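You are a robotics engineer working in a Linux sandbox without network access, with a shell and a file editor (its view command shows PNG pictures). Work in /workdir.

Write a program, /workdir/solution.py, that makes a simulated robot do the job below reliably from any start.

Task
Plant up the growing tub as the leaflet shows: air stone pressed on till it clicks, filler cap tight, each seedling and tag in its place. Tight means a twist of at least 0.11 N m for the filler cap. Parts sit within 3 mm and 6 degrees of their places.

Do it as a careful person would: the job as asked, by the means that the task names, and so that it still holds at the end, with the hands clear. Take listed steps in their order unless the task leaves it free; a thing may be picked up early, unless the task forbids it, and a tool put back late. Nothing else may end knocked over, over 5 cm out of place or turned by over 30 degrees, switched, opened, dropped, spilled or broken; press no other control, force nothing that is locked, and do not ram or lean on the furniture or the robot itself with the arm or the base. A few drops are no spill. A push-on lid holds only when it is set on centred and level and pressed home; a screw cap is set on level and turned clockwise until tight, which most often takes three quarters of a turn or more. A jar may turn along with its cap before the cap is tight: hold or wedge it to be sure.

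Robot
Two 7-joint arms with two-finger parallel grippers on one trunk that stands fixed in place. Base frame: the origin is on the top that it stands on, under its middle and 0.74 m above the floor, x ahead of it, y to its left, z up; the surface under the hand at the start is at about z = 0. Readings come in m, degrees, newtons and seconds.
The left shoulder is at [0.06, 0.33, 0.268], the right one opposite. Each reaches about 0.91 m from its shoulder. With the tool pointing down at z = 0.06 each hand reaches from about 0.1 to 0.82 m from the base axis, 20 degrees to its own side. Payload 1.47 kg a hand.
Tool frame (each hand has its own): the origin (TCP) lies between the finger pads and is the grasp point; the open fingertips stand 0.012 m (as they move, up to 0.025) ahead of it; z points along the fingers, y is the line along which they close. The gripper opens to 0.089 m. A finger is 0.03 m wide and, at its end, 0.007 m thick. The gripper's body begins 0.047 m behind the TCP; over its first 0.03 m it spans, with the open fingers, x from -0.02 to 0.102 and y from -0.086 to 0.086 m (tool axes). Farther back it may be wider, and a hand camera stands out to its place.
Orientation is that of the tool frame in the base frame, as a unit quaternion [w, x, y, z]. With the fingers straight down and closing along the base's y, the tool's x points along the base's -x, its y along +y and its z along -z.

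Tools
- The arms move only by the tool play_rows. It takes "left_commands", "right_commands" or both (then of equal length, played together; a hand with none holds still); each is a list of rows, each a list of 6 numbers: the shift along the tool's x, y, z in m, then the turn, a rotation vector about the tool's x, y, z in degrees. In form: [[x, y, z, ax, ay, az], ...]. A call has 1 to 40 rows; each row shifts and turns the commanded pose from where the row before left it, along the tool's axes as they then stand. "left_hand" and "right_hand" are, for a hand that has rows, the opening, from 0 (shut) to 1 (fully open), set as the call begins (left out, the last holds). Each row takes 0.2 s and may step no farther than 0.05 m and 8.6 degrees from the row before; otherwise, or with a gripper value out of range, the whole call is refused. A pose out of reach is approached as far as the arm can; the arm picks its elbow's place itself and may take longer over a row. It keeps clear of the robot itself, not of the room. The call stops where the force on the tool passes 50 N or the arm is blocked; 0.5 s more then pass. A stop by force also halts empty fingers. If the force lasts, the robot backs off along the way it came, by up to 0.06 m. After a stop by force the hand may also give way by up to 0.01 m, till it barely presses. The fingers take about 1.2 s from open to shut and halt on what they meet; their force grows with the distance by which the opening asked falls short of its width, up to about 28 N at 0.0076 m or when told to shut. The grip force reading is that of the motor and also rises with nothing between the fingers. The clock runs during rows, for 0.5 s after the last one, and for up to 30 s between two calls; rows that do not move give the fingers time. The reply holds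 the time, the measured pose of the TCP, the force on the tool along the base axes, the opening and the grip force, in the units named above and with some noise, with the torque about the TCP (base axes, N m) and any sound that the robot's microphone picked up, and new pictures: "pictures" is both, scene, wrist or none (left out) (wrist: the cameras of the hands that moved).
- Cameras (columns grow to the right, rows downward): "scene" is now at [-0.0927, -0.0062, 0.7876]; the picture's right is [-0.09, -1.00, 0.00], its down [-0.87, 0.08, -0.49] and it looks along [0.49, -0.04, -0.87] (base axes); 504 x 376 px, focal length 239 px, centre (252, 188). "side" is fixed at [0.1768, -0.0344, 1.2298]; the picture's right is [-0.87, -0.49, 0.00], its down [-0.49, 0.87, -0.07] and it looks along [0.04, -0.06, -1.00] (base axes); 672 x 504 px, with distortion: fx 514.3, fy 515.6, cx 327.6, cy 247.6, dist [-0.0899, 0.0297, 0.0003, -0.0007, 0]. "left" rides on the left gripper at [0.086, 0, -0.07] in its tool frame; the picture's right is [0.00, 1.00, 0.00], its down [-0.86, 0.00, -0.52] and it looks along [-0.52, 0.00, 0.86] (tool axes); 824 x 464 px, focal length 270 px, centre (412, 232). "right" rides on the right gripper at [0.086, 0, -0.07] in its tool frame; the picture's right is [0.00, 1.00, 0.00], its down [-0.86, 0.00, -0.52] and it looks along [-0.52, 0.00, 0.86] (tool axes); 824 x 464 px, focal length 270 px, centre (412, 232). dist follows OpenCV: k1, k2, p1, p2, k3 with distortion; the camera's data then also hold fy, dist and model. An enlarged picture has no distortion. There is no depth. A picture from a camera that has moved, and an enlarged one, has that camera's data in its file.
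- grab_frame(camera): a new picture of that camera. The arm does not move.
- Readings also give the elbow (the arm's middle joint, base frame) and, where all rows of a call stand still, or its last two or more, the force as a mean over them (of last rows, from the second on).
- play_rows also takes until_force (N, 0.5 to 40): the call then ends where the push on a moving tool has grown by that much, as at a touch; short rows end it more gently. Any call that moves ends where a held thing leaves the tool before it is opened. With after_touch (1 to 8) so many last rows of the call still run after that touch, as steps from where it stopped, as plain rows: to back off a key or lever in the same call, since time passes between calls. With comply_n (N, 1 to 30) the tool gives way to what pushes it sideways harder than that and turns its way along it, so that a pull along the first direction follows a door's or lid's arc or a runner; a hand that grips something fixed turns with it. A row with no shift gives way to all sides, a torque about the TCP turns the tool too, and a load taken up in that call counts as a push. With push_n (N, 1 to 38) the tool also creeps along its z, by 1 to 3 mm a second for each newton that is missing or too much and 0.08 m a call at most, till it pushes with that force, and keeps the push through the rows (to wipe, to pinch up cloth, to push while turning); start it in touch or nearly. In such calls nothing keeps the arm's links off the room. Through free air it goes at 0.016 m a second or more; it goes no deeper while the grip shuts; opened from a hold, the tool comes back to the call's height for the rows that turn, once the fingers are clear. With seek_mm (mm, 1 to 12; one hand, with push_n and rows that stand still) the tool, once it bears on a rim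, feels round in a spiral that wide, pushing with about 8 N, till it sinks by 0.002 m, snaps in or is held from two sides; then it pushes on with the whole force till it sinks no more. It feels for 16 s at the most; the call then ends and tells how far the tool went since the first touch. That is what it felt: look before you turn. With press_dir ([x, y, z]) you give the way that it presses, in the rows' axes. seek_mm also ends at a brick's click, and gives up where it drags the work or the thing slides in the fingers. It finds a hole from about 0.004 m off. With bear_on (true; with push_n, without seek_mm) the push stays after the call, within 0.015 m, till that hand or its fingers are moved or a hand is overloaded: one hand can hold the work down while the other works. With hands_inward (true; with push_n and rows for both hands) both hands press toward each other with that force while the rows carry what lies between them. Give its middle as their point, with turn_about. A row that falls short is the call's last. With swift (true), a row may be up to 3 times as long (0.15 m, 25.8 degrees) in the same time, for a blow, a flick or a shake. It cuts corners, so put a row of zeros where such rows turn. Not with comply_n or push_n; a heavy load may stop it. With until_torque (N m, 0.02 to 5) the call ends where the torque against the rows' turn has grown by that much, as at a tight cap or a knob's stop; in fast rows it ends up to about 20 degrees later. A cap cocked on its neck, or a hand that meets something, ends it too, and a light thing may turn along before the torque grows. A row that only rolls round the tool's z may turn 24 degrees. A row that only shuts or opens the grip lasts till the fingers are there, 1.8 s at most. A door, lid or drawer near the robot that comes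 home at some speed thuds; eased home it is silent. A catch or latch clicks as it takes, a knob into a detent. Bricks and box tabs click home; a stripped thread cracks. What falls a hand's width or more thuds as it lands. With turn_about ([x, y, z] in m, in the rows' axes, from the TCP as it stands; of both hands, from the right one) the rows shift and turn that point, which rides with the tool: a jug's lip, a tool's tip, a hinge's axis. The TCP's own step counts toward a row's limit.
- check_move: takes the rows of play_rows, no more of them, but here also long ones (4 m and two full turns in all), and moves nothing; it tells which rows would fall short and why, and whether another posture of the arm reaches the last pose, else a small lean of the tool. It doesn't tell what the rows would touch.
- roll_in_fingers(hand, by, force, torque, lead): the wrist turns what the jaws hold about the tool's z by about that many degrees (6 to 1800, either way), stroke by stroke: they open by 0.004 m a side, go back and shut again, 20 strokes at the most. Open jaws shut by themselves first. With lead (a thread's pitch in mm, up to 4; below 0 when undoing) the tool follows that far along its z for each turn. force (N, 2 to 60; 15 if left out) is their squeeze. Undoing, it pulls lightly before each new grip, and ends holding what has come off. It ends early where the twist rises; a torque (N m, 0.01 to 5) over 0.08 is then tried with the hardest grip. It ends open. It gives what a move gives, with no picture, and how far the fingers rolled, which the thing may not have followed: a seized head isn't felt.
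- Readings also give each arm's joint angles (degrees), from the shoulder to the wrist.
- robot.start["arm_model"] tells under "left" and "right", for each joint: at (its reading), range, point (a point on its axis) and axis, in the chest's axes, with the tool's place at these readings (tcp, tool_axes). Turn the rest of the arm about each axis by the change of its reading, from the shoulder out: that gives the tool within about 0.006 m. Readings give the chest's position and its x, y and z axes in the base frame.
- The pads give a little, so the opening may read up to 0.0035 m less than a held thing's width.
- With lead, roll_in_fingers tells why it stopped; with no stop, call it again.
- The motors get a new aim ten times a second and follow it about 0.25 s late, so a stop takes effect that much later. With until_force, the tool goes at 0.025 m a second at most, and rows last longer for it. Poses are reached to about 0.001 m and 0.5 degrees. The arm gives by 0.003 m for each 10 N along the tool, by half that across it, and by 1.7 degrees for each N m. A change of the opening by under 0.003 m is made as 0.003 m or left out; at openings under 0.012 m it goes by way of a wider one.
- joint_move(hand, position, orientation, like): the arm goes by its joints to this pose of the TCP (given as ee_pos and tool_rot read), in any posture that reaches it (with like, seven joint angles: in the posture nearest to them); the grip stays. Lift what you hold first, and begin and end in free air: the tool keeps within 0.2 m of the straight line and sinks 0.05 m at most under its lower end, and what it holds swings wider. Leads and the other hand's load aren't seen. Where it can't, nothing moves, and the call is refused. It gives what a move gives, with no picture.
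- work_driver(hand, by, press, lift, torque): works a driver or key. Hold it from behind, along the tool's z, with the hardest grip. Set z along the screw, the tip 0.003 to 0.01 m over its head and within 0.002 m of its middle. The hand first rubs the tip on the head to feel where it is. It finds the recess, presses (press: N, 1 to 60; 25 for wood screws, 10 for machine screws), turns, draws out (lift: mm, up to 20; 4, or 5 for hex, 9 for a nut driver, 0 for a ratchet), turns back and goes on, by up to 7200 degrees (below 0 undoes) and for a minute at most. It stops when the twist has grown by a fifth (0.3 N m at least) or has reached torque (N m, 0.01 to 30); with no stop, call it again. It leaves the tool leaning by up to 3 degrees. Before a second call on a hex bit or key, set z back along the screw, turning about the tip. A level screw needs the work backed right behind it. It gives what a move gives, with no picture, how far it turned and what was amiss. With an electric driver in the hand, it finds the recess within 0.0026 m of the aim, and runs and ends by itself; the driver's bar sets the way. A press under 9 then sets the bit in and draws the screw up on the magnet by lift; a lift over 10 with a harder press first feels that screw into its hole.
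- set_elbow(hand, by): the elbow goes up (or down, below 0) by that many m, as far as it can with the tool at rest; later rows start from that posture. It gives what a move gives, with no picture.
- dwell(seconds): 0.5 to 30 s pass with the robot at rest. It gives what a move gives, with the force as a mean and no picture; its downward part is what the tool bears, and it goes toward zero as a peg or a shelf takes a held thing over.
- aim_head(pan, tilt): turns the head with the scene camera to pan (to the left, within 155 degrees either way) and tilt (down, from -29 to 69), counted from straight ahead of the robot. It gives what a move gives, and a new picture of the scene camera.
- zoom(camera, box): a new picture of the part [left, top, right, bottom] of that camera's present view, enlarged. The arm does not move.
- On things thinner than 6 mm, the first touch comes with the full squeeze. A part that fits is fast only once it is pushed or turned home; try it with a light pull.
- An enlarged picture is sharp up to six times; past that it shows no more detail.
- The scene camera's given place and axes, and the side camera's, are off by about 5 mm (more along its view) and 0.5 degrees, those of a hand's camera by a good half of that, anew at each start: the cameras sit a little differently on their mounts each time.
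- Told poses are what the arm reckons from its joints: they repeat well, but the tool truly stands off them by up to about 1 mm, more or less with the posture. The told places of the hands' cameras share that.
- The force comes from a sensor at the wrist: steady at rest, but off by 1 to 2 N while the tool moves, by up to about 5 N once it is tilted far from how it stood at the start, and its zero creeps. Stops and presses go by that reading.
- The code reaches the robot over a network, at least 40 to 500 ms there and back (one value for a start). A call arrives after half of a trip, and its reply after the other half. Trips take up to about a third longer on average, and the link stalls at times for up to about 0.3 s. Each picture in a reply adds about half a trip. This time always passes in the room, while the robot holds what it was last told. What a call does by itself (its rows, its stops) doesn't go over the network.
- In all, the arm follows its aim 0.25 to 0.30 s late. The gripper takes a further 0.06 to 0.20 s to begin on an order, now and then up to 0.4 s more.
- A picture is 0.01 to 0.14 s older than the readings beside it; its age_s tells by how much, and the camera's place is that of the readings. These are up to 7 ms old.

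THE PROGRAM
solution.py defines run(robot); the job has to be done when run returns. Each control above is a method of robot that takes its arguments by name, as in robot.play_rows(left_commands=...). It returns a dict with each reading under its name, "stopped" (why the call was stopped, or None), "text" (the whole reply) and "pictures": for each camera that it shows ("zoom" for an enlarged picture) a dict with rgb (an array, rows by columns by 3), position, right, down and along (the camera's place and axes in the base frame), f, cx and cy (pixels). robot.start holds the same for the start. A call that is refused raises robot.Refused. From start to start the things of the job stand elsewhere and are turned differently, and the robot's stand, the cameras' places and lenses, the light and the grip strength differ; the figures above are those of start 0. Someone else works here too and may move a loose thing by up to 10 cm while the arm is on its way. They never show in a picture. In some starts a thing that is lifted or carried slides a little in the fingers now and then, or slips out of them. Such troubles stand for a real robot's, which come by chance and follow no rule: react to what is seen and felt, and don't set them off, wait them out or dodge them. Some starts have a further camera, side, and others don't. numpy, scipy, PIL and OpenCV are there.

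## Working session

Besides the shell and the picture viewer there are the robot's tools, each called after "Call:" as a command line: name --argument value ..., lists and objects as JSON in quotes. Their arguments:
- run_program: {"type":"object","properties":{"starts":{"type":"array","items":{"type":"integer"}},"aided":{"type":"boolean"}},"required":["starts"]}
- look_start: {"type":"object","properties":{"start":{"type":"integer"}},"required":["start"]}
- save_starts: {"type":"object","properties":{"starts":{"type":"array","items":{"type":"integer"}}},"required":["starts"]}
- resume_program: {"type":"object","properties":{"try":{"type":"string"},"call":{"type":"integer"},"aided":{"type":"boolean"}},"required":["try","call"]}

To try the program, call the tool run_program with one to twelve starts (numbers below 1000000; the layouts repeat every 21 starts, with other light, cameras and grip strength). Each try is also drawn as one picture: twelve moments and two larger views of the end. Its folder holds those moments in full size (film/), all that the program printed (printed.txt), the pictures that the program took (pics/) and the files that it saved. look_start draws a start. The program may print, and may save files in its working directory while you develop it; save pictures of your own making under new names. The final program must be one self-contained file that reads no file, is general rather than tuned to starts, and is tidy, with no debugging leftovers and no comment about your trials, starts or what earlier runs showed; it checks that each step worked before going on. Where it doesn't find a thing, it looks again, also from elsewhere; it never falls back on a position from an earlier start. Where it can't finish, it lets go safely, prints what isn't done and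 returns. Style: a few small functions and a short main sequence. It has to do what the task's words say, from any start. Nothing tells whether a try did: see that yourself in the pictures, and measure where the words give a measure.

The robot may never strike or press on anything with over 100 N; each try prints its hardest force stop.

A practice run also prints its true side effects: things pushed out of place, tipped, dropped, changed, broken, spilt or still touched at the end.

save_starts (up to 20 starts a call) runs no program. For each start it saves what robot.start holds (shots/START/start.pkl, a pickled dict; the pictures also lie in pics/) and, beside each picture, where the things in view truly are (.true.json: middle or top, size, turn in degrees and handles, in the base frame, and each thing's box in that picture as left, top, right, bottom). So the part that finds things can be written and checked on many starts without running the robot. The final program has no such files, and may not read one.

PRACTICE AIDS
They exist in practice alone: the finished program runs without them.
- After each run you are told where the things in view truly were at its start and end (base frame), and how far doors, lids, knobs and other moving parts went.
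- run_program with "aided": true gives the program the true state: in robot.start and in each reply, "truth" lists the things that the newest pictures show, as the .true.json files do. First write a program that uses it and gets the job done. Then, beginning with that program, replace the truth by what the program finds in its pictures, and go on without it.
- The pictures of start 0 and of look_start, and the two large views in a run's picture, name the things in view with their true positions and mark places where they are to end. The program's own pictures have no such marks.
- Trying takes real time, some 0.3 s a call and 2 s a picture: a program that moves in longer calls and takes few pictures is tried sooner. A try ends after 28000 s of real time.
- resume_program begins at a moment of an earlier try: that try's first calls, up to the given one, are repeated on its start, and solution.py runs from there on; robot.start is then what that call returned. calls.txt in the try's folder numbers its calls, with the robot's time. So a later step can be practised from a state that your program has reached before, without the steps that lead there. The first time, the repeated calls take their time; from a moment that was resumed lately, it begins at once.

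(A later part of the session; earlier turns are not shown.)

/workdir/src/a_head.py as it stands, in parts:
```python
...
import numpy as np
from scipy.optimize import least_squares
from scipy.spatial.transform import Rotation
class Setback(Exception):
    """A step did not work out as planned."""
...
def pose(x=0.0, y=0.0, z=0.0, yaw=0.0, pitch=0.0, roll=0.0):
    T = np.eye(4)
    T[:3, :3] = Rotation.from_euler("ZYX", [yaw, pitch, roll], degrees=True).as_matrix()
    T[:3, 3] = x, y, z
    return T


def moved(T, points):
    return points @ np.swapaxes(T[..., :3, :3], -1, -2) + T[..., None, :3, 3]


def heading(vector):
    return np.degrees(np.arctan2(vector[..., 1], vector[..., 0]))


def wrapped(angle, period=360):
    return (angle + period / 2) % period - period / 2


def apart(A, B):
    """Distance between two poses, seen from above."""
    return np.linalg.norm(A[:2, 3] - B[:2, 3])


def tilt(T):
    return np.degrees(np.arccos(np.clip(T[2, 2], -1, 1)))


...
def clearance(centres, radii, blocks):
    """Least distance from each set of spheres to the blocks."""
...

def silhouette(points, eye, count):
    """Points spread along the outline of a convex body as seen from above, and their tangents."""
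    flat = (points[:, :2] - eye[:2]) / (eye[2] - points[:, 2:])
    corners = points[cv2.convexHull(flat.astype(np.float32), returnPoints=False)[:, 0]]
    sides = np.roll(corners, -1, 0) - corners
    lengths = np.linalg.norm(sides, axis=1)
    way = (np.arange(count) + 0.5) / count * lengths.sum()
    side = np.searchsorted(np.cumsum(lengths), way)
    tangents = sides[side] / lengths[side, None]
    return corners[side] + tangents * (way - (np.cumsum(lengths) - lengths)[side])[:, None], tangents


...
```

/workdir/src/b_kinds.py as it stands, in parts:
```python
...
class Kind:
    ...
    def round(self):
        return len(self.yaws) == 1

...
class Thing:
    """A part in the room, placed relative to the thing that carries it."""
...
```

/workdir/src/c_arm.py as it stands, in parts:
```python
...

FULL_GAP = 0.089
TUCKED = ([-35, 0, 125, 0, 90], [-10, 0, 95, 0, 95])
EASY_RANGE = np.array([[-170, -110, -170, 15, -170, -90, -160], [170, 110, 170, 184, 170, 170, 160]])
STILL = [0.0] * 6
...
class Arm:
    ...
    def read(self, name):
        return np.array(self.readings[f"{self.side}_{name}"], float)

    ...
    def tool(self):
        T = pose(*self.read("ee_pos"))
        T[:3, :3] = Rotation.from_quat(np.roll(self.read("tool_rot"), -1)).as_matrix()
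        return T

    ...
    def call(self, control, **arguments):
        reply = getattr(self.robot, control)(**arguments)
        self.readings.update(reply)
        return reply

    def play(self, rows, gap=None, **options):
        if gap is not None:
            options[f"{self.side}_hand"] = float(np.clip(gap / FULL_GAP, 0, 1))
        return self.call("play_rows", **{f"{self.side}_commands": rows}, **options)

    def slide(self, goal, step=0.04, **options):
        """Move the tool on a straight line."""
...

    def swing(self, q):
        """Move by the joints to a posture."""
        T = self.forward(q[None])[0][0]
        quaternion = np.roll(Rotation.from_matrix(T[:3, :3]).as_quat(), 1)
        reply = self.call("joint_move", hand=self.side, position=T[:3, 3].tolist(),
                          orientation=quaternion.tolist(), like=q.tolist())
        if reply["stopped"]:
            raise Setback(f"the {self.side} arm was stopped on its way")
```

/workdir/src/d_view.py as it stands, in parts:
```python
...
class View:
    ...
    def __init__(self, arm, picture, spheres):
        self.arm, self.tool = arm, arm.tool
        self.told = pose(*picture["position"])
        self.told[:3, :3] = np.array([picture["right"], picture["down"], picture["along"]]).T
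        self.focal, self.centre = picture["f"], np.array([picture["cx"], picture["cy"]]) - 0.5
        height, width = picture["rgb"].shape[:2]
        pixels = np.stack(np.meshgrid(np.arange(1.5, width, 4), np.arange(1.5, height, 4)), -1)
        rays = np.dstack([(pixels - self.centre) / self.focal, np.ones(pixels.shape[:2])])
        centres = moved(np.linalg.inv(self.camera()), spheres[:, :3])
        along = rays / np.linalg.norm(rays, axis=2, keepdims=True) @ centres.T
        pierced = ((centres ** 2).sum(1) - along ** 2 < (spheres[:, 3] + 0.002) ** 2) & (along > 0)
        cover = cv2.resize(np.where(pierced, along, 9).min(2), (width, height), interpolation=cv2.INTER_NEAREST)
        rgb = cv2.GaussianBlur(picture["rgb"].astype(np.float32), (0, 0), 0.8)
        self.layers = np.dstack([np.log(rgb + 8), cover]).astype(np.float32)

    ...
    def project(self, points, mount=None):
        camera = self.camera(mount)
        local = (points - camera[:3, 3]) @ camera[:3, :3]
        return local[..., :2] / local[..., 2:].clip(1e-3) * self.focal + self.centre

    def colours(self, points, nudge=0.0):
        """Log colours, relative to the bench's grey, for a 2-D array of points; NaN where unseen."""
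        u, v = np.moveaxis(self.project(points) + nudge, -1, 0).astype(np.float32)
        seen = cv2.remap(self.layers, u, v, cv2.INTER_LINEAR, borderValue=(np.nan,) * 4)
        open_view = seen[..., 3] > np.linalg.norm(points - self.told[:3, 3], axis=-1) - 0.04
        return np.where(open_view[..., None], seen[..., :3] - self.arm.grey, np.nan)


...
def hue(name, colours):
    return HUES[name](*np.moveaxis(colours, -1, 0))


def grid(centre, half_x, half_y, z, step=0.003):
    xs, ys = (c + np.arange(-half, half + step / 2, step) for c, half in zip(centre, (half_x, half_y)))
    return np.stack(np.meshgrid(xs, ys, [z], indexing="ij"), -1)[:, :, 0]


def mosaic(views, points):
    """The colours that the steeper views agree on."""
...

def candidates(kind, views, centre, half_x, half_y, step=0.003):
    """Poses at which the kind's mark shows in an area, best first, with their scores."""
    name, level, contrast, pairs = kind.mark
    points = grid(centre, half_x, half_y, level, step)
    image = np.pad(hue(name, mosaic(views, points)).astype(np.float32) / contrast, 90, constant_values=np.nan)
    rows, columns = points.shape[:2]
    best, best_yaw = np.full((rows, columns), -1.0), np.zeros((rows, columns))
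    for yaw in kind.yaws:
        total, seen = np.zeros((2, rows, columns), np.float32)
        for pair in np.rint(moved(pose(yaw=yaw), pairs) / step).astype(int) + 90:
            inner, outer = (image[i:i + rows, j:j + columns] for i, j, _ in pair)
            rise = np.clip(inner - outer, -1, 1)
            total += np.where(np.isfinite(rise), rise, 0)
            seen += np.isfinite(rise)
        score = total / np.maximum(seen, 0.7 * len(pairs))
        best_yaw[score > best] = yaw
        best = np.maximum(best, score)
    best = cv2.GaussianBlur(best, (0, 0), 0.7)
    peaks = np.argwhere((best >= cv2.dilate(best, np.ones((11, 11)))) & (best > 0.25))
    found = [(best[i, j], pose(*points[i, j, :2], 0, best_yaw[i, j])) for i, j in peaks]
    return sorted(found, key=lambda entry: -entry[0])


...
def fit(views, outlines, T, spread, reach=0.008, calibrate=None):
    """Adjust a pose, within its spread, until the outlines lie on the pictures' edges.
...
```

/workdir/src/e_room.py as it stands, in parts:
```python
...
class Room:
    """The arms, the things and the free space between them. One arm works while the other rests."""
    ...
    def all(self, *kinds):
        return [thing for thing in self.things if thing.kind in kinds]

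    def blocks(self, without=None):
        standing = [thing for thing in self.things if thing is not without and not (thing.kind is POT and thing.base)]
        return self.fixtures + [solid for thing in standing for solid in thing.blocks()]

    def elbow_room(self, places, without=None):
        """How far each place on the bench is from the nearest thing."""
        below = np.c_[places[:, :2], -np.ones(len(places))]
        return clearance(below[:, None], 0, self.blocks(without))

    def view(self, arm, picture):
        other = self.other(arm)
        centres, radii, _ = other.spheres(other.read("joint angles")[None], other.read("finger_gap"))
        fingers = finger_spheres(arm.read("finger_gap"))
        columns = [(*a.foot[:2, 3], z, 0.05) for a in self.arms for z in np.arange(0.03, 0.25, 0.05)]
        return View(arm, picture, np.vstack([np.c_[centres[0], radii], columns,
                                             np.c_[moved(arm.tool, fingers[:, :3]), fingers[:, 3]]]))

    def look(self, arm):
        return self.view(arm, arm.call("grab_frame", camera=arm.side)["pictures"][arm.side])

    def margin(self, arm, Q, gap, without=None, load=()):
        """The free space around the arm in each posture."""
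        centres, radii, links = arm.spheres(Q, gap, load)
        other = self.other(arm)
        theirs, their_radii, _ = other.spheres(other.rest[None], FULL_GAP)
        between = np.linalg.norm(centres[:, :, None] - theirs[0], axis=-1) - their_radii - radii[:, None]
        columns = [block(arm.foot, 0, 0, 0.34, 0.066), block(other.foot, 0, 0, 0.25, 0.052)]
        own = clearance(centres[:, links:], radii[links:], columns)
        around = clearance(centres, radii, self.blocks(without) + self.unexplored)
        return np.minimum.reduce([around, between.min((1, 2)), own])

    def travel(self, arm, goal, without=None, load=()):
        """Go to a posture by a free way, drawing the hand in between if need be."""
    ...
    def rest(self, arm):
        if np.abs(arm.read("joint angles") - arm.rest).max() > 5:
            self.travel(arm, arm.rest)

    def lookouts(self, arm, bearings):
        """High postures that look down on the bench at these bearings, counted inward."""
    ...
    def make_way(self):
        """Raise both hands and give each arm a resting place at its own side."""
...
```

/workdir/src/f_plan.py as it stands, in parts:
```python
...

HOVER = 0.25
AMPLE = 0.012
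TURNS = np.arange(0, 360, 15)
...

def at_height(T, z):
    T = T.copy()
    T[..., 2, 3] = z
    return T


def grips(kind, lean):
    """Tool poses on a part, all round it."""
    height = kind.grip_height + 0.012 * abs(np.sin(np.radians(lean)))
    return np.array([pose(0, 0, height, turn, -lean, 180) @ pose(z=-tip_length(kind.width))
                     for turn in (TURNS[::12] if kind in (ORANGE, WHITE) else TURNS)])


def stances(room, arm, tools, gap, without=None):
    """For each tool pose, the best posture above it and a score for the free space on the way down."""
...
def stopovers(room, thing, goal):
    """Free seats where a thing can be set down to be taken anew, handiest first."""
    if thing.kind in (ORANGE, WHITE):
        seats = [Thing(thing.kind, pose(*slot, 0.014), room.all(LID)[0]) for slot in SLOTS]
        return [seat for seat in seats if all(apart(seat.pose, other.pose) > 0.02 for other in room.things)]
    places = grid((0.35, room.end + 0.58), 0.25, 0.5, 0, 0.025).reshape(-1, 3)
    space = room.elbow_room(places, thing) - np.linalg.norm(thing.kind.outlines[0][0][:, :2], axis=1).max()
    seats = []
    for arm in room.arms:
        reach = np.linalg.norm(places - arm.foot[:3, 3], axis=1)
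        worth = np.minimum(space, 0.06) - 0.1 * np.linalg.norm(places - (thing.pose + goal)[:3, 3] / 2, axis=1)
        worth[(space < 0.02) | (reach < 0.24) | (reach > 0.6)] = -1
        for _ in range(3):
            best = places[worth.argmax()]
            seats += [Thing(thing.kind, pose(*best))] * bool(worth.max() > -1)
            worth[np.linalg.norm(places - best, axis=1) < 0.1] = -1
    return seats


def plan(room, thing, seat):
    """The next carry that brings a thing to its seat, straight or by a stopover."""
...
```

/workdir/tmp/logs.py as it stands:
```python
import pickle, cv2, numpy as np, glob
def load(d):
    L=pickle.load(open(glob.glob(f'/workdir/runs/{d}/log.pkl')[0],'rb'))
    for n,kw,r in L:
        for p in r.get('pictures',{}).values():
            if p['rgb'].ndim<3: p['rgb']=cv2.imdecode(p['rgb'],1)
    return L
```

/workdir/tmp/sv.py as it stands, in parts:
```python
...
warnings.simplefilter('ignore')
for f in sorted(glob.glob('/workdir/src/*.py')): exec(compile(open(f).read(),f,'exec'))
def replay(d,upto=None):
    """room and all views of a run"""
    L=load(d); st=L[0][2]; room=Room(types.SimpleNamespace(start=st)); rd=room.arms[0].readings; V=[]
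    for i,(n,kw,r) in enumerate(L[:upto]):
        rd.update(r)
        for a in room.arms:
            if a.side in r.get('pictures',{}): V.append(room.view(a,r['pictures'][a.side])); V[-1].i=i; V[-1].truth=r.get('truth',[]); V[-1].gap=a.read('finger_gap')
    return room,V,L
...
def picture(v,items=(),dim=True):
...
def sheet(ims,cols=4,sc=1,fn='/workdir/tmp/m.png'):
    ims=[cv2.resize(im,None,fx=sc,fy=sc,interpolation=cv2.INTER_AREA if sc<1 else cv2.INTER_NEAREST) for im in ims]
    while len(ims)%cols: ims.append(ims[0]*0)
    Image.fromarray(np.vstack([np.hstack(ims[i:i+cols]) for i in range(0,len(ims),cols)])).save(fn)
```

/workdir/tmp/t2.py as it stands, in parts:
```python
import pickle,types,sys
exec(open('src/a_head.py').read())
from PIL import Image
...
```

```bash
cd /workdir && python3 - <<'E'
d=open('src/d_view.py').read()
d=d.replace('def candidates(kind, views, centre, half_x, half_y, step=0.003):','def candidates(kind, views, centre, half_x, half_y, z, step=0.003):')
d=d.replace('grid(centre, half_x, half_y, level, step)','grid(centre, half_x, half_y, z + level, step)')
d=d.replace('pose(*points[i, j, :2], 0, best_yaw[i, j])','pose(*points[i, j, :2], z, best_yaw[i, j])')
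open('src/d_view.py','w').write(d)
c=open('src/e_room.py').read()
i=c.index('    def elbow_room'); j=c.index('    def view(')
c=c[:i]+c[j:]
open('src/e_room.py','w').write(c)
c=open('src/f_plan.py').read()
c=c.replace('room.elbow_room(places, thing) -','ground_gap(places, room.blocks(thing)) -')
open('src/f_plan.py','w').write(c)
a=open('src/a_head.py').read()
a=a.replace('''

def silhouette''','''

def ground_gap(places, blocks):
    """How far each place is from the nearest block, seen from above."""
    return clearance(places[:, None] * [1, 1, 0] - [0, 0, 1], 0, blocks)


def silhouette''')
a=a.replace("from scipy.optimize","from numpy.linalg import inv, norm\nfrom scipy.optimize")
open('src/a_head.py','w').write(a)
import glob
for f in glob.glob('src/*.py'):
    t=open(f).read().replace('np.linalg.inv(','inv(').replace('np.linalg.norm(','norm('); open(f,'w').write(t)
E
cat > src/g_find.py <<'E'


# ---------------------------------------------------------------- finding things

def level_spread(kind, play=0.01):
    """How far a fit may move something that stands level."""
    return [play, play, 0, 0 if kind.round else 400 * play, 0, 0]


def bare_outlines(room, thing):
    """A thing's outlines, without the holes that pots now fill."""
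    filled = [pot.offset[:2, 3] for pot in room.all(POT) if pot.base is thing]
    return [(body, name) for body, name in thing.kind.outlines
            if all(norm(body.mean(0)[:2] - hole) > 0.01 for hole in filled)]


def locate(room, thing, views):
    """Measure a thing where it is thought to stand."""
    T, share = fit(views, bare_outlines(room, thing), thing.pose, level_spread(thing.kind), 0.01)
    NOTE("locate", thing, T, share)
    if share < 0.35:
        raise Setback(f"the {thing.kind.name} is not where it was")
    thing.offset = T


def explore(room):
    """Look over the whole bench with both hand cameras."""
    views = []
    for arm in reversed(room.arms):
        own = []
        for posture in room.lookouts(arm, (60, 35, 10, -20)) + [arm.rest]:
            room.travel(arm, posture)
            own.append(room.look(arm))
        bench = grid((0.25, 0.3 * arm.foot[1, 3]), 0.2, 0.33, 0, 0.01)
        arm.grey = arm.grey + np.nanmedian([view.colours(bench) for view in own], axis=(0, 1, 2))
        views += own
    return views


def take_stock(room, things, views):
    """Put each thing that nothing carries where its mark shows best and no other stands."""
    taken = list(room.fixtures)
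    for kind in (TUB, LID, LEAFLET, HOLDER, CAP, STONE, GREEN, PURPLE, POT):
        wanted = [thing for thing in things if thing.kind is kind and not thing.base]
        found = wanted and candidates(kind, views, (0.32, room.end + 0.56), 0.39, 0.58, wanted[0].pose[2, 3])
        for thing in wanted:
            T = next((T for score, T in found if score > 0.55 and ground_gap(T[None, :3, 3], taken) > 0.012), None)
            if T is None:
                raise Setback(f"a {kind.name} is not in sight")
            if kind is not LEAFLET and T[:3, 0] @ thing.pose[:3, 0] < 0:
                T = T @ pose(yaw=180)
            thing.offset = fit(views, bare_outlines(room, thing), T, level_spread(kind), 0.012)[0]
            taken += thing.blocks()


def list_tags(holder, views):
    """The holder's four tags; the two redder ones are the orange ones."""
    places = [pose(x, 0, 0.012) for x in (-0.072, -0.024, 0.024, 0.072)]
    head = grid((0, 0), 0.01, 0.01, 0, 0.004)[..., [0, 2, 1]] + [0, 0, 0.053]
    redness = [np.nanmedian([hue("red", view.colours(moved(holder.pose @ place, head))) for view in views])
               for place in places]
    return [Thing(ORANGE if rank >= 2 else WHITE, place, holder)
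            for place, rank in zip(places, np.argsort(np.argsort(redness)))]


def calibrate(room, arm, far_views):
    """Learn how a hand's camera sits, from pictures of the tub or the lid taken all round."""
    thing = min(room.all(TUB, LID), key=lambda thing: apart(arm.foot, thing.pose) + 0.15 * (thing.kind is LID))
    low = np.array([thing.pose @ pose(0, 0, thing.kind.height + 0.07, turn, 0, 180) for turn in TURNS])
    postures, scores = stances(room, arm, low, FULL_GAP)
    usable = sorted(np.flatnonzero(scores > min(0.005, scores.max() - 0.002)), key=lambda i: postures[i, 6])
    views = []
    for i in (usable[0], usable[len(usable) // 2], usable[-1]):
        room.travel(arm, postures[i])
        views.append(room.look(arm))
        arm.lower(low[i])
        views.append(room.look(arm))
        arm.rise()
    own = [view for view in far_views if view.arm is arm]
    thing.offset, share = fit(views + own, thing.kind.outlines, thing.pose, level_spread(thing.kind), 0.01, arm)
    NOTE("calibrate", thing, thing.pose, share, arm.mount)
    return views


def face_tube(tub, views):
    """Turn the tub's frame so that its air tube leads off along +y."""
    ridges = []
    for side in (1, -1):
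        strip = hue("bright", mosaic(views, moved(tub.pose, grid((0, 0.038 * side), 0.014, 0.016, 0.009, 0.002))))
        ridges.append(np.nanmean(strip[3:-3].max(0) - np.maximum(strip[0], strip[-1])))
    tub.offset = tub.offset @ pose(yaw=180 * int(np.argmax(ridges)))
    NOTE("tube", tub, tub.pose, *ridges)


def survey(room):
    """Find all parts and calibrate both cameras."""
    kinds = [TUB, LID, LEAFLET, HOLDER, CAP, STONE] + [GREEN, PURPLE] * 2 + [POT] * 4
    things = [Thing(kind, pose()) for kind in kinds]
    views = explore(room)
    take_stock(room, things, views)
    room.things, room.unexplored = things + list_tags(things[3], views), []
    close_views = [view for arm in room.arms for view in calibrate(room, arm, views)]
    take_stock(room, things, views)
    face_tube(things[0], close_views)
E
cat > src/h_steps.py <<'E'


# ---------------------------------------------------------------- handling

NEAR = 0.042
SLACK = {CAP: 0.011, GREEN: 0.008, PURPLE: 0.008, STONE: 0.005}


def check_hold(arm, kind):
    if abs(arm.read("finger_gap") - kind.width) > min(0.005, 0.6 * kind.width):
        raise Setback(f"the {kind.name} is not in the fingers")


def grip_seen(arm, kind, grip, view):
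    """The grip as the picture shows it: the part may have slid or tipped between the fingers."""
    outlines = [(moved(inv(grip), body), name) for body, name in kind.outlines]
    T, share = fit([view], outlines, arm.tool, [0.003, 0.0005, 0.003, 3 * (kind is LID), 4, 0], 0.005)
    NOTE("in hand", Thing(kind, arm.tool @ inv(grip)), T @ inv(grip), share)
    return grip @ inv(T) @ arm.tool


def take(room, thing, carry):
    """Go down over a thing, measuring it on the way, and lift it."""
    arm, kind, views = carry.arm, thing.kind, []
    room.travel(arm, carry.first)
    for rise in (kind.height - kind.grip_height + 0.02, 0):
        views.append(room.look(arm))
        locate(room, thing.base or thing, views)
        if arm.lower(pose(z=rise) @ thing.pose @ carry.grip, gap=kind.width + 0.027) > 0.003:
            raise Setback(f"something is in the way above the {kind.name}")
    arm.play([STILL], gap=0)
    check_hold(arm, kind)
    arm.rise()
    check_hold(arm, kind)


def bring(room, thing, carry):
    """Carry the held thing over its seat and lower it till it touches."""
    arm, kind, seat, grip, views = carry.arm, thing.kind, carry.seat, carry.grip, []
    footprint = silhouette(kind.outlines[0][0], np.array([0, 0, 99]), 24)[0] * [1, 1, 0]
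    room.travel(arm, carry.last, thing, [np.c_[moved(inv(grip), footprint), np.full(24, 0.01)]])
    for rise in (NEAR, -0.004):
        check_hold(arm, kind)
        views.append(room.look(arm))
        if seat.base and kind is not LID:
            locate(room, seat.base, views)
        grip = grip_seen(arm, kind, grip, views[-1])
        short = arm.lower(pose(z=rise) @ seat.pose @ grip, 2 if kind in (ORANGE, WHITE) else 4) + rise
    check_hold(arm, kind)
    NOTE("short", seat, arm.tool @ inv(grip), short * 1000)
    if short > SLACK.get(kind, 0.003):
        raise Setback(f"the {kind.name} does not go down into its place")


def press_home(arm):
    for force in (22, 32):
        if "heard: snap" in arm.play([STILL] * 12, push_n=force)["text"]:
            return
    raise Setback("the air stone did not click")


def screw_tight(arm):
    for _ in range(3):
        reply = arm.call("roll_in_fingers", hand=arm.side, by=900, force=20, torque=0.17, lead=3)
        NOTE(reply["text"][:400])
        if "torque asked for" in reply["text"]:
            return
    raise Setback("the filler cap did not get tight")


def check_seat(room, arm, thing, seat):
    """Look whether a thing sits where it was put."""
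    view = room.look(arm)
    thing.offset, thing.base = seat.offset, seat.base
    if seat.base and thing.kind is not LID:
        locate(room, seat.base, [view])
    T, share = fit([view], thing.kind.outlines, thing.pose, level_spread(thing.kind), 0.006)
    NOTE("check", thing, T, share)
    if thing.kind is LID and seat.base:
        tub = seat.base
        thing.offset, thing.base = T @ pose(yaw=heading(seat.offset[:3, 0])), None
        tub.offset, tub.base = pose(z=-seat.offset[2, 3]), thing


def transfer(room, thing, carry):
    arm, kind, seat = carry.arm, thing.kind, carry.seat
    if kind is LID and seat.base:
        room.travel(arm, carry.last)
        locate(room, seat.base, [room.look(arm)])
    take(room, thing, carry)
    bring(room, thing, carry)
    if kind is STONE and seat.base:
        press_home(arm)
    if kind is CAP and seat.base:
        screw_tight(arm)
    arm.play([STILL] * 2, gap=kind.width + 0.016)
    arm.rise()
    check_seat(room, arm, thing, seat)


def seats(room):
    """The leaflet's steps, in order. The lid's frame has the air tube at +y once it is on."""
    tub, lid = room.all(TUB, LID)
    return ([Thing(STONE, pose(z=0.018), tub), Thing(LID, pose(z=0.075), tub), Thing(CAP, pose(z=0.025), lid)]
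            + [Thing(POT, pose(x, y, -0.012), lid) for x, y in HOLES]
            + [Thing(PURPLE if y > 0 else GREEN, pose(x, y, -0.009), lid) for x, y in HOLES]
            + [Thing(ORANGE if x > 0 else WHITE, pose(x, y, 0.014), lid) for x, y in SLOTS])


def run(robot):
    room = Room(robot)
    room.make_way()
    survey(room)
    done = []
    for seat in seats(room):
        thing = min((thing for thing in room.all(seat.kind) if thing not in done), key=lambda t: apart(t.pose, seat.pose))
        while True:
            carry = plan(room, thing, seat)
            NOTE("CARRY", thing.kind.name, carry.arm.side, np.degrees(np.arcsin(carry.grip[2, 0])), carry.score * 1000)
            transfer(room, thing, carry)
            if apart(carry.seat.pose, seat.pose) < 0.001:
                break
        done.append(thing)
    for arm in room.arms:
        room.rest(arm)
E
python3 - <<'E'
c=open('/workdir/src/c_arm.py').read()
c=c.replace('''    def swing(self, q):''','''    def lower(self, goal, force=4, gap=None):
        """Line up over a goal, then sink till it is reached or touched. Returns the height left."""
        self.slide(at_height(goal, self.tool[2, 3]), gap=gap)
        self.slide(goal, 0.01, until_force=force)
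        return self.tool[2, 3] - goal[2, 3]

    def rise(self):
        """Go straight up to the height for travelling, gently at first."""
        self.slide(at_height(self.tool, min(HOVER, self.tool[2, 3] + 0.03)), 0.006)
        self.slide(at_height(self.tool, HOVER), 0.025)

    def swing(self, q):''')
c=c.replace('FULL_GAP = 0.089\n','FULL_GAP = 0.089\nHOVER = 0.25\n')
open('/workdir/src/c_arm.py','w').write(c)
c=open('/workdir/src/f_plan.py').read()
c=c.replace('HOVER = 0.25\n','')
i=c.index('def at_height'); j=c.index('def grips')
f=c[i:j]; c=c[:i]+c[j:]
open('/workdir/src/f_plan.py','w').write(c)
a=open('/workdir/src/a_head.py').read()
a=a.replace('def heading(',f+'def heading(')
open('/workdir/src/a_head.py','w').write(a)
E
cat > tmp/dbg.py <<'E'


# ---- test harness
import pickle, time, traceback, warnings
warnings.simplefilter('ignore')
LOG = []; NOTES = []; REC = None
TN={'tub':'growing tub','lid':'tub lid','green seedling':'green basil seedling','purple seedling':'purple basil seedling','orange tag':'experiment tag','white tag':'control tag'}
def NOTE(what, *a):
    out = f'[{len(LOG) - 1}] {what}'
    if a and isinstance(a[0], Thing):
        th, T = a[0], a[1]; D = inv(th.pose) @ T; a = a[2:]
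        NOTES.append((len(LOG) - 1, what, th.kind.name, th.pose.copy(), T.copy()))
        out += f' {th.kind.name} d={np.round((T - th.pose)[:3, 3] * 1e3, 1)} {heading(D[:3, 0]):.1f}/{tilt(T):.1f}'
        X = [t for t in (REC.truth or []) if t['name'] == TN.get(th.kind.name, th.kind.name)]
        if X and what != 'short':
            c = (T @ pose(0, 0.008 * (th.kind is TUB), th.kind.height / 2))[:3, 3]
            t = min(X, key=lambda t: norm(c - t['centre'])); e = c - t['centre']
            out += f' ERR={np.round(e * 1e3, 1)} tilt {t["tilt"]}' + ('' if th.kind.round else f' yaw {wrapped(heading(T[:3, 0]) - t["yaw"], 180):.1f}')
    print(out, *[np.round(x, 4 if np.ndim(x) else 2) if not isinstance(x, str) else x for x in a], flush=True)
class Rec:
    def __init__(s, robot):
        s.r = robot; s.start = robot.start; s.Refused = robot.Refused
        LOG.append(('start', {}, robot.start)); s.truth = robot.start.get('truth')
    def __getattr__(s, name):
        def f(**kw):
            try: r = getattr(s.r, name)(**kw)
            except s.r.Refused as e:
                print('   REFUSED', name, e); raise
            q = dict(r)
            q['pictures'] = {k: dict(p, rgb=cv2.imencode('.jpg', p['rgb'], [1, 95, cv2.IMWRITE_JPEG_SAMPLING_FACTOR, cv2.IMWRITE_JPEG_SAMPLING_FACTOR_444])[1]) for k, p in r.get('pictures', {}).items()}
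            LOG.append((name, kw, q)); s.truth = r.get('truth') or s.truth
            extra = [l[:150] for l in r.get('text', '').split('\n') if 'heard' in l or 'reach' in l or 'left the' in l]
            if r.get('stopped') or extra: print('     [%d] t=%s' % (len(LOG) - 1, r.get('t')), name, str(r.get('stopped'))[:110], extra)
            return r
        return f
_run = run
def run(robot):
    global REC
    REC = Rec(robot); t0 = time.time()
    try: _run(REC)
    except Exception: print(traceback.format_exc())
    finally:
        pickle.dump(LOG, open('log.pkl', 'wb')); pickle.dump(NOTES, open('notes.pkl', 'wb'))
        print('\n' * 60 + 'calls', len(LOG), 't', LOG[-1][2].get('t'), 'real', round(time.time() - t0))
E
cat > build.sh <<'E'
cd /workdir; cat src/*.py tmp/dbg.py > solution.py; python3 -m py_compile solution.py && wc -l solution.py
E
sh build.sh
```

```text
941 solution.py
```

Call:
run_program --starts '[0,2,11,13]' --aided true

```text
start 0: the program ran to its end; ended at 170 s after 78 calls; force stops 0; side effects: none; picture: runs/013_start0/film.png
truly, at the start (base frame, m): growing tub middle [0.328, -0.049, 0.043], turned -99.0 degrees; tub lid middle [0.361, 0.358, 0.02], turned -96.0 degrees; green basil seedling middle [0.132, -0.205, 0.039], turned -134.0 degrees; control tag middle [0.458, -0.385, 0.046], turned -88.0 degrees; net pot middle [0.322, -0.328, 0.018], turned -133.0 degrees; green basil seedling middle [0.314, -0.457, 0.039], turned 106.0 degrees; experiment tag middle [0.454, -0.289, 0.046], turned -88.0 degrees; net pot middle [0.406, -0.521, 0.018], turned -78.0 degrees; purple basil seedling middle [0.527, -0.29, 0.039], turned 132.0 degrees; control tag middle [0.456, -0.337, 0.046], turned -88.0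 degrees; net pot middle [0.584, -0.404, 0.018], turned 109.0 degrees; purple basil seedling middle [0.217, -0.289, 0.039], turned -162.0 degrees; experiment tag middle [0.46, -0.433, 0.046], turned -88.0 degrees; air stone middle [0.124, 0.02, 0.015], turned 170.0 degrees; filler cap middle [0.213, 0.353, 0.009], turned -175.0 degrees; tub leaflet middle [0.593, -0.021, 0.133], turned -93.0 degrees
truly, at the end (base frame, m): growing tub middle [0.328, -0.049, 0.043], turned -99.0 degrees; tub lid middle [0.361, 0.358, 0.02], turned -96.0 degrees; net pot middle [0.138, -0.503, 0.018], turned -137.0 degrees; green basil seedling middle [0.132, -0.205, 0.039], turned -134.0 degrees; control tag middle [0.458, -0.385, 0.046], turned -88.0 degrees; net pot middle [0.322, -0.328, 0.018], turned -133.0 degrees; green basil seedling middle [0.314, -0.457, 0.039], turned 106.0 degrees; experiment tag middle [0.454, -0.289, 0.046], turned -88.0 degrees; net pot middle [0.406, -0.521, 0.018], turned -78.0 degrees; purple basil seedling middle [0.527, -0.29, 0.039], turned 132.0 degrees; control tag middle [0.456, -0.337, 0.046], turned -88.0 degrees; net pot middle [0.584, -0.404, 0.018], turned 109.0 degrees; purple basil seedling middle [0.217, -0.289, 0.039], turned -162.0 degrees; experiment tag middle [0.46, -0.433, 0.046], turned -88.0 degrees; air stone middle [0.126, 0.019, 0.015], turned -180.0 degrees; filler cap middle [0.213, 0.353, 0.009], turned -175.0 degrees
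[45] calibrate lid d=[0. 0. 0.] 0.0/0.0 ERR=[0.1 0.5 0. ] tilt 0 yaw -0.0 0.99 [-0.0008 -0.0031  0.0007  0.1877  0.0234  0.1639]
[67] calibrate tub d=[0. 0. 0.] -0.0/0.0 ERR=[-16.2   1.8  -0.5] tilt 0 yaw -0.1 0.9 [-0.0015  0.0029  0.0004  0.3601  0.3294  0.3981]
[67] tube tub d=[0. 0. 0.] -0.0/0.0 ERR=[-0.2 -0.7 -0.5] tilt 0 yaw -0.2 -0.02 0.49
[67] CARRY air stone left 0.0 13.37
[70] locate air stone d=[2.7 0.5 0. ] 0.0/0.0 ERR=[ 1.2 -0.   0. ] tilt 0 1.0
[73] locate air stone d=[ 0.1 -0.1  0. ] 0.0/0.0 ERR=[ 1.3 -0.1  0. ] tilt 0 0.98
     [78] t=169.6 play_rows stopped in row 9 (left hand): the held thing left the tool; the commanded pose is now the measured one ['heard: thud', 'stopped in row 9 (left hand): the held thing left the tool; the commanded pose is now the measured one']
Traceback (most recent call last):
  File "solution.py", line 937, in run
    try: _run(REC)
         ~~~~^^^^^
  File "solution.py", line 892, in run
    transfer(room, thing, carry)
    ~~~~~~~~^^^^^^^^^^^^^^^^^^^^
  File "solution.py", line 862, in transfer
    take(room, thing, carry)
    ~~~~^^^^^^^^^^^^^^^^^^^^
  File "solution.py", line 806, in take
    check_hold(arm, kind)
    ~~~~~~~~~~^^^^^^^^^^^
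  File "solution.py", line 783, in check_hold
    raise Setback(f"the {kind.name} is not in the fingers")
<run_path>.Setback: the air stone is not in the fingers





























































calls 79 t 169.6 real 380

start 2: the program ran to its end; ended at 199 s after 84 calls; force stops 0; side effects: hy stone is still touched; picture: runs/013_start2/film.png
truly, at the start (base frame, m): growing tub middle [0.332, 0.065, 0.043], turned -171.0 degrees; tub lid middle [0.414, 0.385, 0.02], turned -178.0 degrees; net pot middle [0.193, -0.115, 0.018], turned 179.0 degrees; green basil seedling middle [0.264, -0.385, 0.039], turned 26.0 degrees; control tag middle [0.455, -0.374, 0.046], turned -90.0 degrees; net pot middle [0.357, -0.243, 0.018], turned 84.0 degrees; green basil seedling middle [0.334, -0.163, 0.039], turned -154.0 degrees; experiment tag middle [0.455, -0.278, 0.046], turned -90.0 degrees; net pot middle [0.176, -0.354, 0.018], turned 7.0 degrees; purple basil seedling middle [0.397, -0.318, 0.039], turned -28.0 degrees; control tag middle [0.455, -0.326, 0.046], turned -90.0 degrees; net pot middle [0.162, -0.231, 0.018], turned -148.0 degrees; purple basil seedling middle [0.633, -0.319, 0.039], turned 118.0 degrees; experiment tag middle [0.455, -0.422, 0.046], turned -90.0 degrees; air stone middle [0.255, 0.253, 0.015], turned 107.0 degrees; filler cap middle [0.165, 0.256, 0.009], turned -153.0 degrees
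truly, at the end (base frame, m): growing tub middle [0.33, 0.063, 0.043], turned -171.0 degrees; tub lid middle [0.414, 0.385, 0.02], turned -178.0 degrees; net pot middle [0.193, -0.115, 0.018], turned 179.0 degrees; green basil seedling middle [0.264, -0.385, 0.039], turned 26.0 degrees; control tag middle [0.455, -0.374, 0.046], turned -90.0 degrees; net pot middle [0.357, -0.243, 0.018], turned 84.0 degrees; green basil seedling middle [0.334, -0.163, 0.039], turned -154.0 degrees; experiment tag middle [0.455, -0.278, 0.046], turned -90.0 degrees; net pot middle [0.176, -0.354, 0.018], turned 7.0 degrees; purple basil seedling middle [0.397, -0.318, 0.039], turned -28.0 degrees; control tag middle [0.455, -0.326, 0.046], turned -90.0 degrees; net pot middle [0.162, -0.231, 0.018], turned -148.0 degrees; purple basil seedling middle [0.633, -0.319, 0.039], turned 118.0 degrees; experiment tag middle [0.455, -0.422, 0.046], turned -90.0 degrees; air stone middle [0.329, 0.071, 0.041], turned 87.0 degrees; filler cap middle [0.165, 0.256, 0.009], turned -153.0 degrees
[45] calibrate tub d=[0. 0. 0.] 0.0/0.0 ERR=[-3.4 16.3 -0.5] tilt 0 yaw -0.3 0.85 [ 0.0015  0.0012 -0.0006 -0.0316  0.0761  0.1907]
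[67] calibrate tub d=[0. 0. 0.] -0.0/0.0 ERR=[-2.9 15.9 -0.5] tilt 0 yaw -0.2 0.82 [-0.0021 -0.0031 -0.0037  0.0333 -0.3165 -0.1374]
[67] tube tub d=[0. 0. 0.] 0.0/0.0 ERR=[-0.8  0.4 -0.5] tilt 0 yaw -0.2 -0.05 0.48
[67] CARRY air stone right 0.0 14.36
[69] locate air stone d=[-0.1 -0.9  0. ] 0.0/0.0 ERR=[-0.  -1.5  0. ] tilt 0 1.0
[72] locate air stone d=[-0.4 -0.2  0. ] 0.0/0.0 ERR=[-0.4 -1.6  0. ] tilt 0 0.98
[79] locate tub d=[ 0.4 -0.3  0. ] -0.0/0.0 ERR=[-0.5  0.  -0.5] tilt 0 yaw -0.2 0.94
[79] in hand air stone d=[0.1 1.1 0.5] -0.0/0.7 ERR=[-1.2 -0.8  0.9] tilt 0 0.72
[82] locate tub d=[-0.4 -0.1  0. ] -0.2/0.0 ERR=[-0.9 -0.  -0.5] tilt 0 yaw -0.4 0.84
[82] in hand air stone d=[2.9 2.8 5.1] -0.0/1.0 ERR=[2.2 2.1 4.9] tilt 1 0.8
     [84] t=198.6 play_rows stopped in row 6 (right hand): the force on the tool changed by as much as was asked; the commanded pose now l []
[84] short air stone d=[ 0.4  0.9 12. ] 0.4/0.4 11.95
Traceback (most recent call last):
  File "solution.py", line 937, in run
    try: _run(REC)
         ~~~~^^^^^
  File "solution.py", line 892, in run
    transfer(room, thing, carry)
    ~~~~~~~~^^^^^^^^^^^^^^^^^^^^
  File "solution.py", line 863, in transfer
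    bring(room, thing, carry)
    ~~~~~^^^^^^^^^^^^^^^^^^^^
  File "solution.py", line 824, in bring
    raise Setback(f"the {kind.name} does not go down into its place")
<run_path>.Setback: the air stone does not go down into its place





























































calls 85 t 198.6 real 471

start 11: the program ran to its end; ended at 200 s after 85 calls; force stops 0; side effects: hy stone is still touched; picture: runs/013_start11/film.png
truly, at the start (base frame, m): growing tub middle [0.289, -0.289, 0.043], turned -88.0 degrees; tub lid middle [0.43, 0.082, 0.02], turned -153.0 degrees; net pot middle [0.263, -0.561, 0.018], turned 103.0 degrees; green basil seedling middle [0.309, -0.49, 0.039], turned -52.0 degrees; control tag middle [0.428, -0.674, 0.046], turned -96.0 degrees; net pot middle [0.523, -0.646, 0.018], turned 141.0 degrees; green basil seedling middle [0.293, -0.762, 0.039], turned 82.0 degrees; experiment tag middle [0.438, -0.578, 0.046], turned -96.0 degrees; net pot middle [0.095, -0.534, 0.018], turned -78.0 degrees; purple basil seedling middle [0.347, -0.583, 0.039], turned -118.0 degrees; control tag middle [0.433, -0.626, 0.046], turned -96.0 degrees; net pot middle [0.529, -0.735, 0.018], turned 17.0 degrees; purple basil seedling middle [0.449, -0.22, 0.039], turned 136.0 degrees; experiment tag middle [0.424, -0.721, 0.046], turned -96.0 degrees; air stone middle [0.171, -0.081, 0.015], turned -177.0 degrees; filler cap middle [0.169, 0.007, 0.009], turned -34.0 degrees
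truly, at the end (base frame, m): growing tub middle [0.289, -0.289, 0.043], turned -88.0 degrees; tub lid middle [0.43, 0.082, 0.02], turned -153.0 degrees; net pot middle [0.263, -0.561, 0.018], turned 103.0 degrees; green basil seedling middle [0.309, -0.49, 0.039], turned -52.0 degrees; control tag middle [0.428, -0.674, 0.046], turned -96.0 degrees; net pot middle [0.523, -0.646, 0.018], turned 141.0 degrees; green basil seedling middle [0.293, -0.762, 0.039], turned 82.0 degrees; experiment tag middle [0.438, -0.578, 0.046], turned -96.0 degrees; net pot middle [0.095, -0.534, 0.018], turned -78.0 degrees; purple basil seedling middle [0.347, -0.583, 0.039], turned -118.0 degrees; control tag middle [0.433, -0.626, 0.046], turned -96.0 degrees; net pot middle [0.529, -0.735, 0.018], turned 17.0 degrees; purple basil seedling middle [0.449, -0.22, 0.039], turned 136.0 degrees; experiment tag middle [0.424, -0.721, 0.046], turned -96.0 degrees; air stone middle [0.279, -0.284, 0.042], turned -145.0 degrees; filler cap middle [0.169, 0.007, 0.009], turned -34.0 degrees
[45] calibrate lid d=[0. 0. 0.] -0.0/0.0 ERR=[ 1. -0.  0.] tilt 0 yaw -0.0 0.99 [ 0.0024 -0.0014 -0.0043  0.1425 -0.159  -0.2423]
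[67] calibrate tub d=[0. 0. 0.] 0.0/0.0 ERR=[ 0.6 -0.5 -0.5] tilt 0 yaw 0.0 0.79 [-0.0024  0.0013 -0.0042  0.126  -0.3697  0.2481]
[67] tube tub d=[0. 0. 0.] 0.0/0.0 ERR=[ 0.6 -2.3 -0.5] tilt 0 yaw -0.5 0.64 -0.05
[67] CARRY air stone left 0.0 14.07
[70] locate air stone d=[0.5 0.7 0. ] 0.0/0.0 ERR=[0.5 0.1 0. ] tilt 0 1.0
[73] locate air stone d=[0.1 0.1 0. ] 0.0/0.0 ERR=[0.6 0.2 0. ] tilt 0 0.99
[80] locate tub d=[-0.3  3.   0. ] 1.3/0.0 ERR=[ 0.3  0.9 -0.5] tilt 0 yaw 0.8 0.9
[80] in hand air stone d=[ 1.3 -1.1  2.4] -0.0/3.4 ERR=[ 0.9 -2.6  1.9] tilt 0 0.63
[83] locate tub d=[-0.1 -0.7  0. ] -0.5/0.0 ERR=[ 0.2  0.1 -0.5] tilt 0 yaw 0.3 0.91
[83] in hand air stone d=[ 0.2 -3.   3.2] -0.0/3.4 ERR=[ 2.3 -6.2  5.7] tilt 3 0.74
     [85] t=199.7 play_rows stopped in row 4 (left hand): the force on the tool changed by as much as was asked; the commanded pose now li []
[85] short air stone d=[ 0.1 -0.8 15.5] -0.0/0.1 15.46
Traceback (most recent call last):
  File "solution.py", line 937, in run
    try: _run(REC)
         ~~~~^^^^^
  File "solution.py", line 892, in run
    transfer(room, thing, carry)
    ~~~~~~~~^^^^^^^^^^^^^^^^^^^^
  File "solution.py", line 863, in transfer
    bring(room, thing, carry)
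    ~~~~~^^^^^^^^^^^^^^^^^^^^
  File "solution.py", line 824, in bring
    raise Setback(f"the {kind.name} does not go down into its place")
<run_path>.Setback: the air stone does not go down into its place





























































calls 86 t 199.7 real 462

start 13: the program ran to its end; ended at 138 s after 68 calls; force stops 0; side effects: none; picture: runs/013_start13/film.png
truly, at the start (base frame, m): growing tub middle [0.308, -0.01, 0.043], turned -90.0 degrees; tub lid middle [0.345, 0.363, 0.02], turned -4.0 degrees; net pot middle [0.148, -0.109, 0.018], turned 145.0 degrees; green basil seedling middle [0.375, -0.295, 0.039], turned -10.0 degrees; control tag middle [0.528, -0.386, 0.046], turned -91.0 degrees; net pot middle [0.182, -0.248, 0.018], turned -167.0 degrees; green basil seedling middle [0.179, -0.468, 0.039], turned 80.0 degrees; experiment tag middle [0.53, -0.29, 0.046], turned -91.0 degrees; net pot middle [0.375, -0.475, 0.018], turned -72.0 degrees; purple basil seedling middle [0.25, -0.422, 0.039], turned -159.0 degrees; control tag middle [0.529, -0.338, 0.046], turned -91.0 degrees; net pot middle [0.282, -0.232, 0.018], turned -94.0 degrees; purple basil seedling middle [0.3, -0.329, 0.039], turned -133.0 degrees; experiment tag middle [0.527, -0.434, 0.046], turned -91.0 degrees; air stone middle [0.229, 0.219, 0.015], turned 76.0 degrees; filler cap middle [0.344, 0.218, 0.009], turned 23.0 degrees
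truly, at the end (base frame, m): growing tub middle [0.308, -0.01, 0.043], turned -90.0 degrees; tub lid middle [0.345, 0.363, 0.02], turned -4.0 degrees; net pot middle [0.148, -0.109, 0.018], turned 145.0 degrees; green basil seedling middle [0.375, -0.295, 0.039], turned -10.0 degrees; control tag middle [0.528, -0.386, 0.046], turned -91.0 degrees; net pot middle [0.182, -0.248, 0.018], turned -167.0 degrees; green basil seedling middle [0.179, -0.468, 0.039], turned 80.0 degrees; experiment tag middle [0.53, -0.29, 0.046], turned -91.0 degrees; net pot middle [0.375, -0.475, 0.018], turned -72.0 degrees; purple basil seedling middle [0.25, -0.422, 0.039], turned -159.0 degrees; control tag middle [0.529, -0.338, 0.046], turned -91.0 degrees; net pot middle [0.282, -0.232, 0.018], turned -94.0 degrees; purple basil seedling middle [0.3, -0.329, 0.039], turned -133.0 degrees; experiment tag middle [0.527, -0.434, 0.046], turned -91.0 degrees; air stone middle [0.229, 0.219, 0.015], turned 76.0 degrees; filler cap middle [0.344, 0.218, 0.009], turned 23.0 degrees
[45] calibrate tub d=[0. 0. 0.] 0.0/0.0 ERR=[-16.5  -0.5  -0.5] tilt 0 yaw 0.2 0.85 [ 2.200e-03 -3.000e-04 -3.900e-03 -1.266e-01 -3.678e-01 -1.264e-01]
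[67] calibrate tub d=[0. 0. 0.] -0.0/0.0 ERR=[-15.8   0.   -0.5] tilt 0 yaw -0.4 0.87 [-0.0013  0.0026 -0.0005  0.4986 -0.0188  0.3316]
[67] tube tub d=[0. 0. 0.] 0.0/0.0 ERR=[ 0.  -0.4 -0.5] tilt 0 yaw -0.1 -0.01 0.55
[67] CARRY air stone right 0.0 14.32
   REFUSED joint_move it found no way there; nothing moved
Traceback (most recent call last):
  File "solution.py", line 937, in run
    try: _run(REC)
         ~~~~^^^^^
  File "solution.py", line 892, in run
    transfer(room, thing, carry)
    ~~~~~~~~^^^^^^^^^^^^^^^^^^^^
  File "solution.py", line 862, in transfer
    take(room, thing, carry)
    ~~~~^^^^^^^^^^^^^^^^^^^^
  File "solution.py", line 797, in take
    room.travel(arm, carry.first)
    ~~~~~~~~~~~^^^^^^^^^^^^^^^^^^
  File "solution.py", line 545, in travel
    arm.swing(posture)
    ~~~~~~~~~^^^^^^^^^
  File "solution.py", line 319, in swing
    reply = self.call("joint_move", hand=self.side, position=T[:3, 3].tolist(),
  File "solution.py", line 285, in call
    reply = getattr(self.robot, control)(**arguments)
  File "solution.py", line 923, in f
    try: r = getattr(s.r, name)(**kw)
             ~~~~~~~~~~~~~~~~~~^^^^^^
Refused: it found no way there; nothing moved





























































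calls 68 t 129.5 real 304
```

```bash
cd /workdir/tmp && python3 - <<'E'
c=open('dbg.py').read()
c=c.replace("LOG = []; NOTES = []; REC = None","""LOG = []; NOTES = []; REC = None
_print = print; _file = open('notes.txt', 'w')
def print(*a, **k): _print(*a, file=_file, flush=True)""")
c=c.replace("print('\\n' * 60 + 'calls'","_print('calls'")
open('dbg.py','w').write(c)
E
cat >> sv.py <<'E'
K={k.name:k for k in (TUB,LID,LEAFLET,HOLDER,CAP,STONE,GREEN,PURPLE,POT,ORANGE,WHITE)}
def NOTE(*a): pass
def full(d):
    """replay with mounts and notes"""
    import re,os
    room,V,L=replay(d); N=pickle.load(open(f'/workdir/runs/{d}/notes.pkl','rb'))
    f=f'/workdir/runs/{d}/notes.txt'; f=f if os.path.exists(f) else f'/workdir/runs/{d}/printed.txt'
    ms=[np.array(re.findall(r'\[([^\[]*)\]\s*$',l)[0].split(),float) for l in open(f) if ' calibrate ' in l]
    for a,m in zip(room.arms,ms): a.mount=m
    return room,{v.i:v for v in V},L,N
def crop(v,T,items=(),h=80):
    c=v.project(T[None,:3,3])[0].astype(int); im=np.pad(picture(v,items),((300,300),(300,300),(0,0)))
    return im[c[1]+300-h:c[1]+300+h,c[0]+300-h:c[0]+300+h]
E
cat > v1.py <<'E'
from sv import *
ims=[]
for d in ('013_start2','013_start11'):
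    room,V,L,N=full(d)
    for i,w,k,T0,T in N:
        if w=='in hand': ims.append(crop(V[i],T@pose(z=.015),[(K[k].outlines,T)],90))
sheet(ims,4,2)
E
python3 v1.py; tail -12 ../runs/013_start0/calls.txt; python3 - <<'E'
import sys; sys.path.insert(0,'/workdir/tmp')
from logs import *
L=load('013_start0'); print(L[78][2]['text']); print(L[77][2]['text'][:300])
L=load('013_start13'); print(L[-1][2]['right_joint angles'],L[-1][2]['left_joint angles'],L[-1][0]); 
E
```

```text
67 135.4 s play_rows
68 147.0 s joint_move
69 150.4 s joint_move
70 150.5 s grab_frame
71 151.8 s play_rows
72 159.7 s play_rows
73 159.8 s grab_frame
74 161.1 s play_rows
75 163.5 s play_rows
76 165.2 s play_rows
77 167.1 s play_rows
78 169.6 s play_rows
t: 169.6
left_ee_pos: [0.125, 0.0206, 0.2499]
left_tool_rot: [-0.002, 0.991, 0.133, 0.001]
left_contact_force: [0.2, -0.4, 0.1]
left_ft_torque: [0.05, 0.03, -0.01]
left_finger_gap: 0.0
left_grip_force: 9.3
left_joint angles: [78.7, -31.1, -0.4, 141.9, -0.3, 69.4, 93.7]
left_elbow: [0.0388, 0.435, 0.546]
right_ee_pos: [0.3892, -0.5199, 0.4303]
right_tool_rot: [0.044, 0.952, -0.255, 0.166]
right_contact_force: [0.3, 0.1, 0.2]
right_ft_torque: [0.03, 0.04, 0.01]
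right_finger_gap: 0.0888
right_grip_force: 0.0
right_joint angles: [-29.5, -32.6, -0.4, 119.9, -0.3, 72.9, 0.2]
right_elbow: [-0.039, -0.2738, 0.5431]
left joints allow a turn about the tool's z of: [320.0, -140.0]
chest position: [-0.0, 0.0, 0.2682]
chest axes: [[1.0, 0.0, 0.0], [0.0, 1.0, 0.0], [0.0, 0.0, 1.0]]
head pan, tilt: [-5.3, 60.7]
heard: thud
stopped in row 9 (left hand): the held thing left the tool; the commanded pose is now the measured one
t: 167.1
left_ee_pos: [0.1252, 0.0206, 0.0666]
left_tool_rot: [-0.002, 0.991, 0.132, 0.001]
left_contact_force: [0.3, -0.2, -0.2]
left_ft_torque: [0.02, 0.04, -0.01]
left_finger_gap: 0.0288
left_grip_force: 27.9
left_joint angles: [76.8, -10.8, 1.5, 159.4, 0.4, 31.6, 93.1]
left_elbow: [0.0581, 0.333
[7.9, -19.1, 40.4, 127.7, 13.7, 67.9, 146.3] [-48.8, -32.7, -0.7, 120.1, -0.7, 72.5, 0.6] play_rows
```

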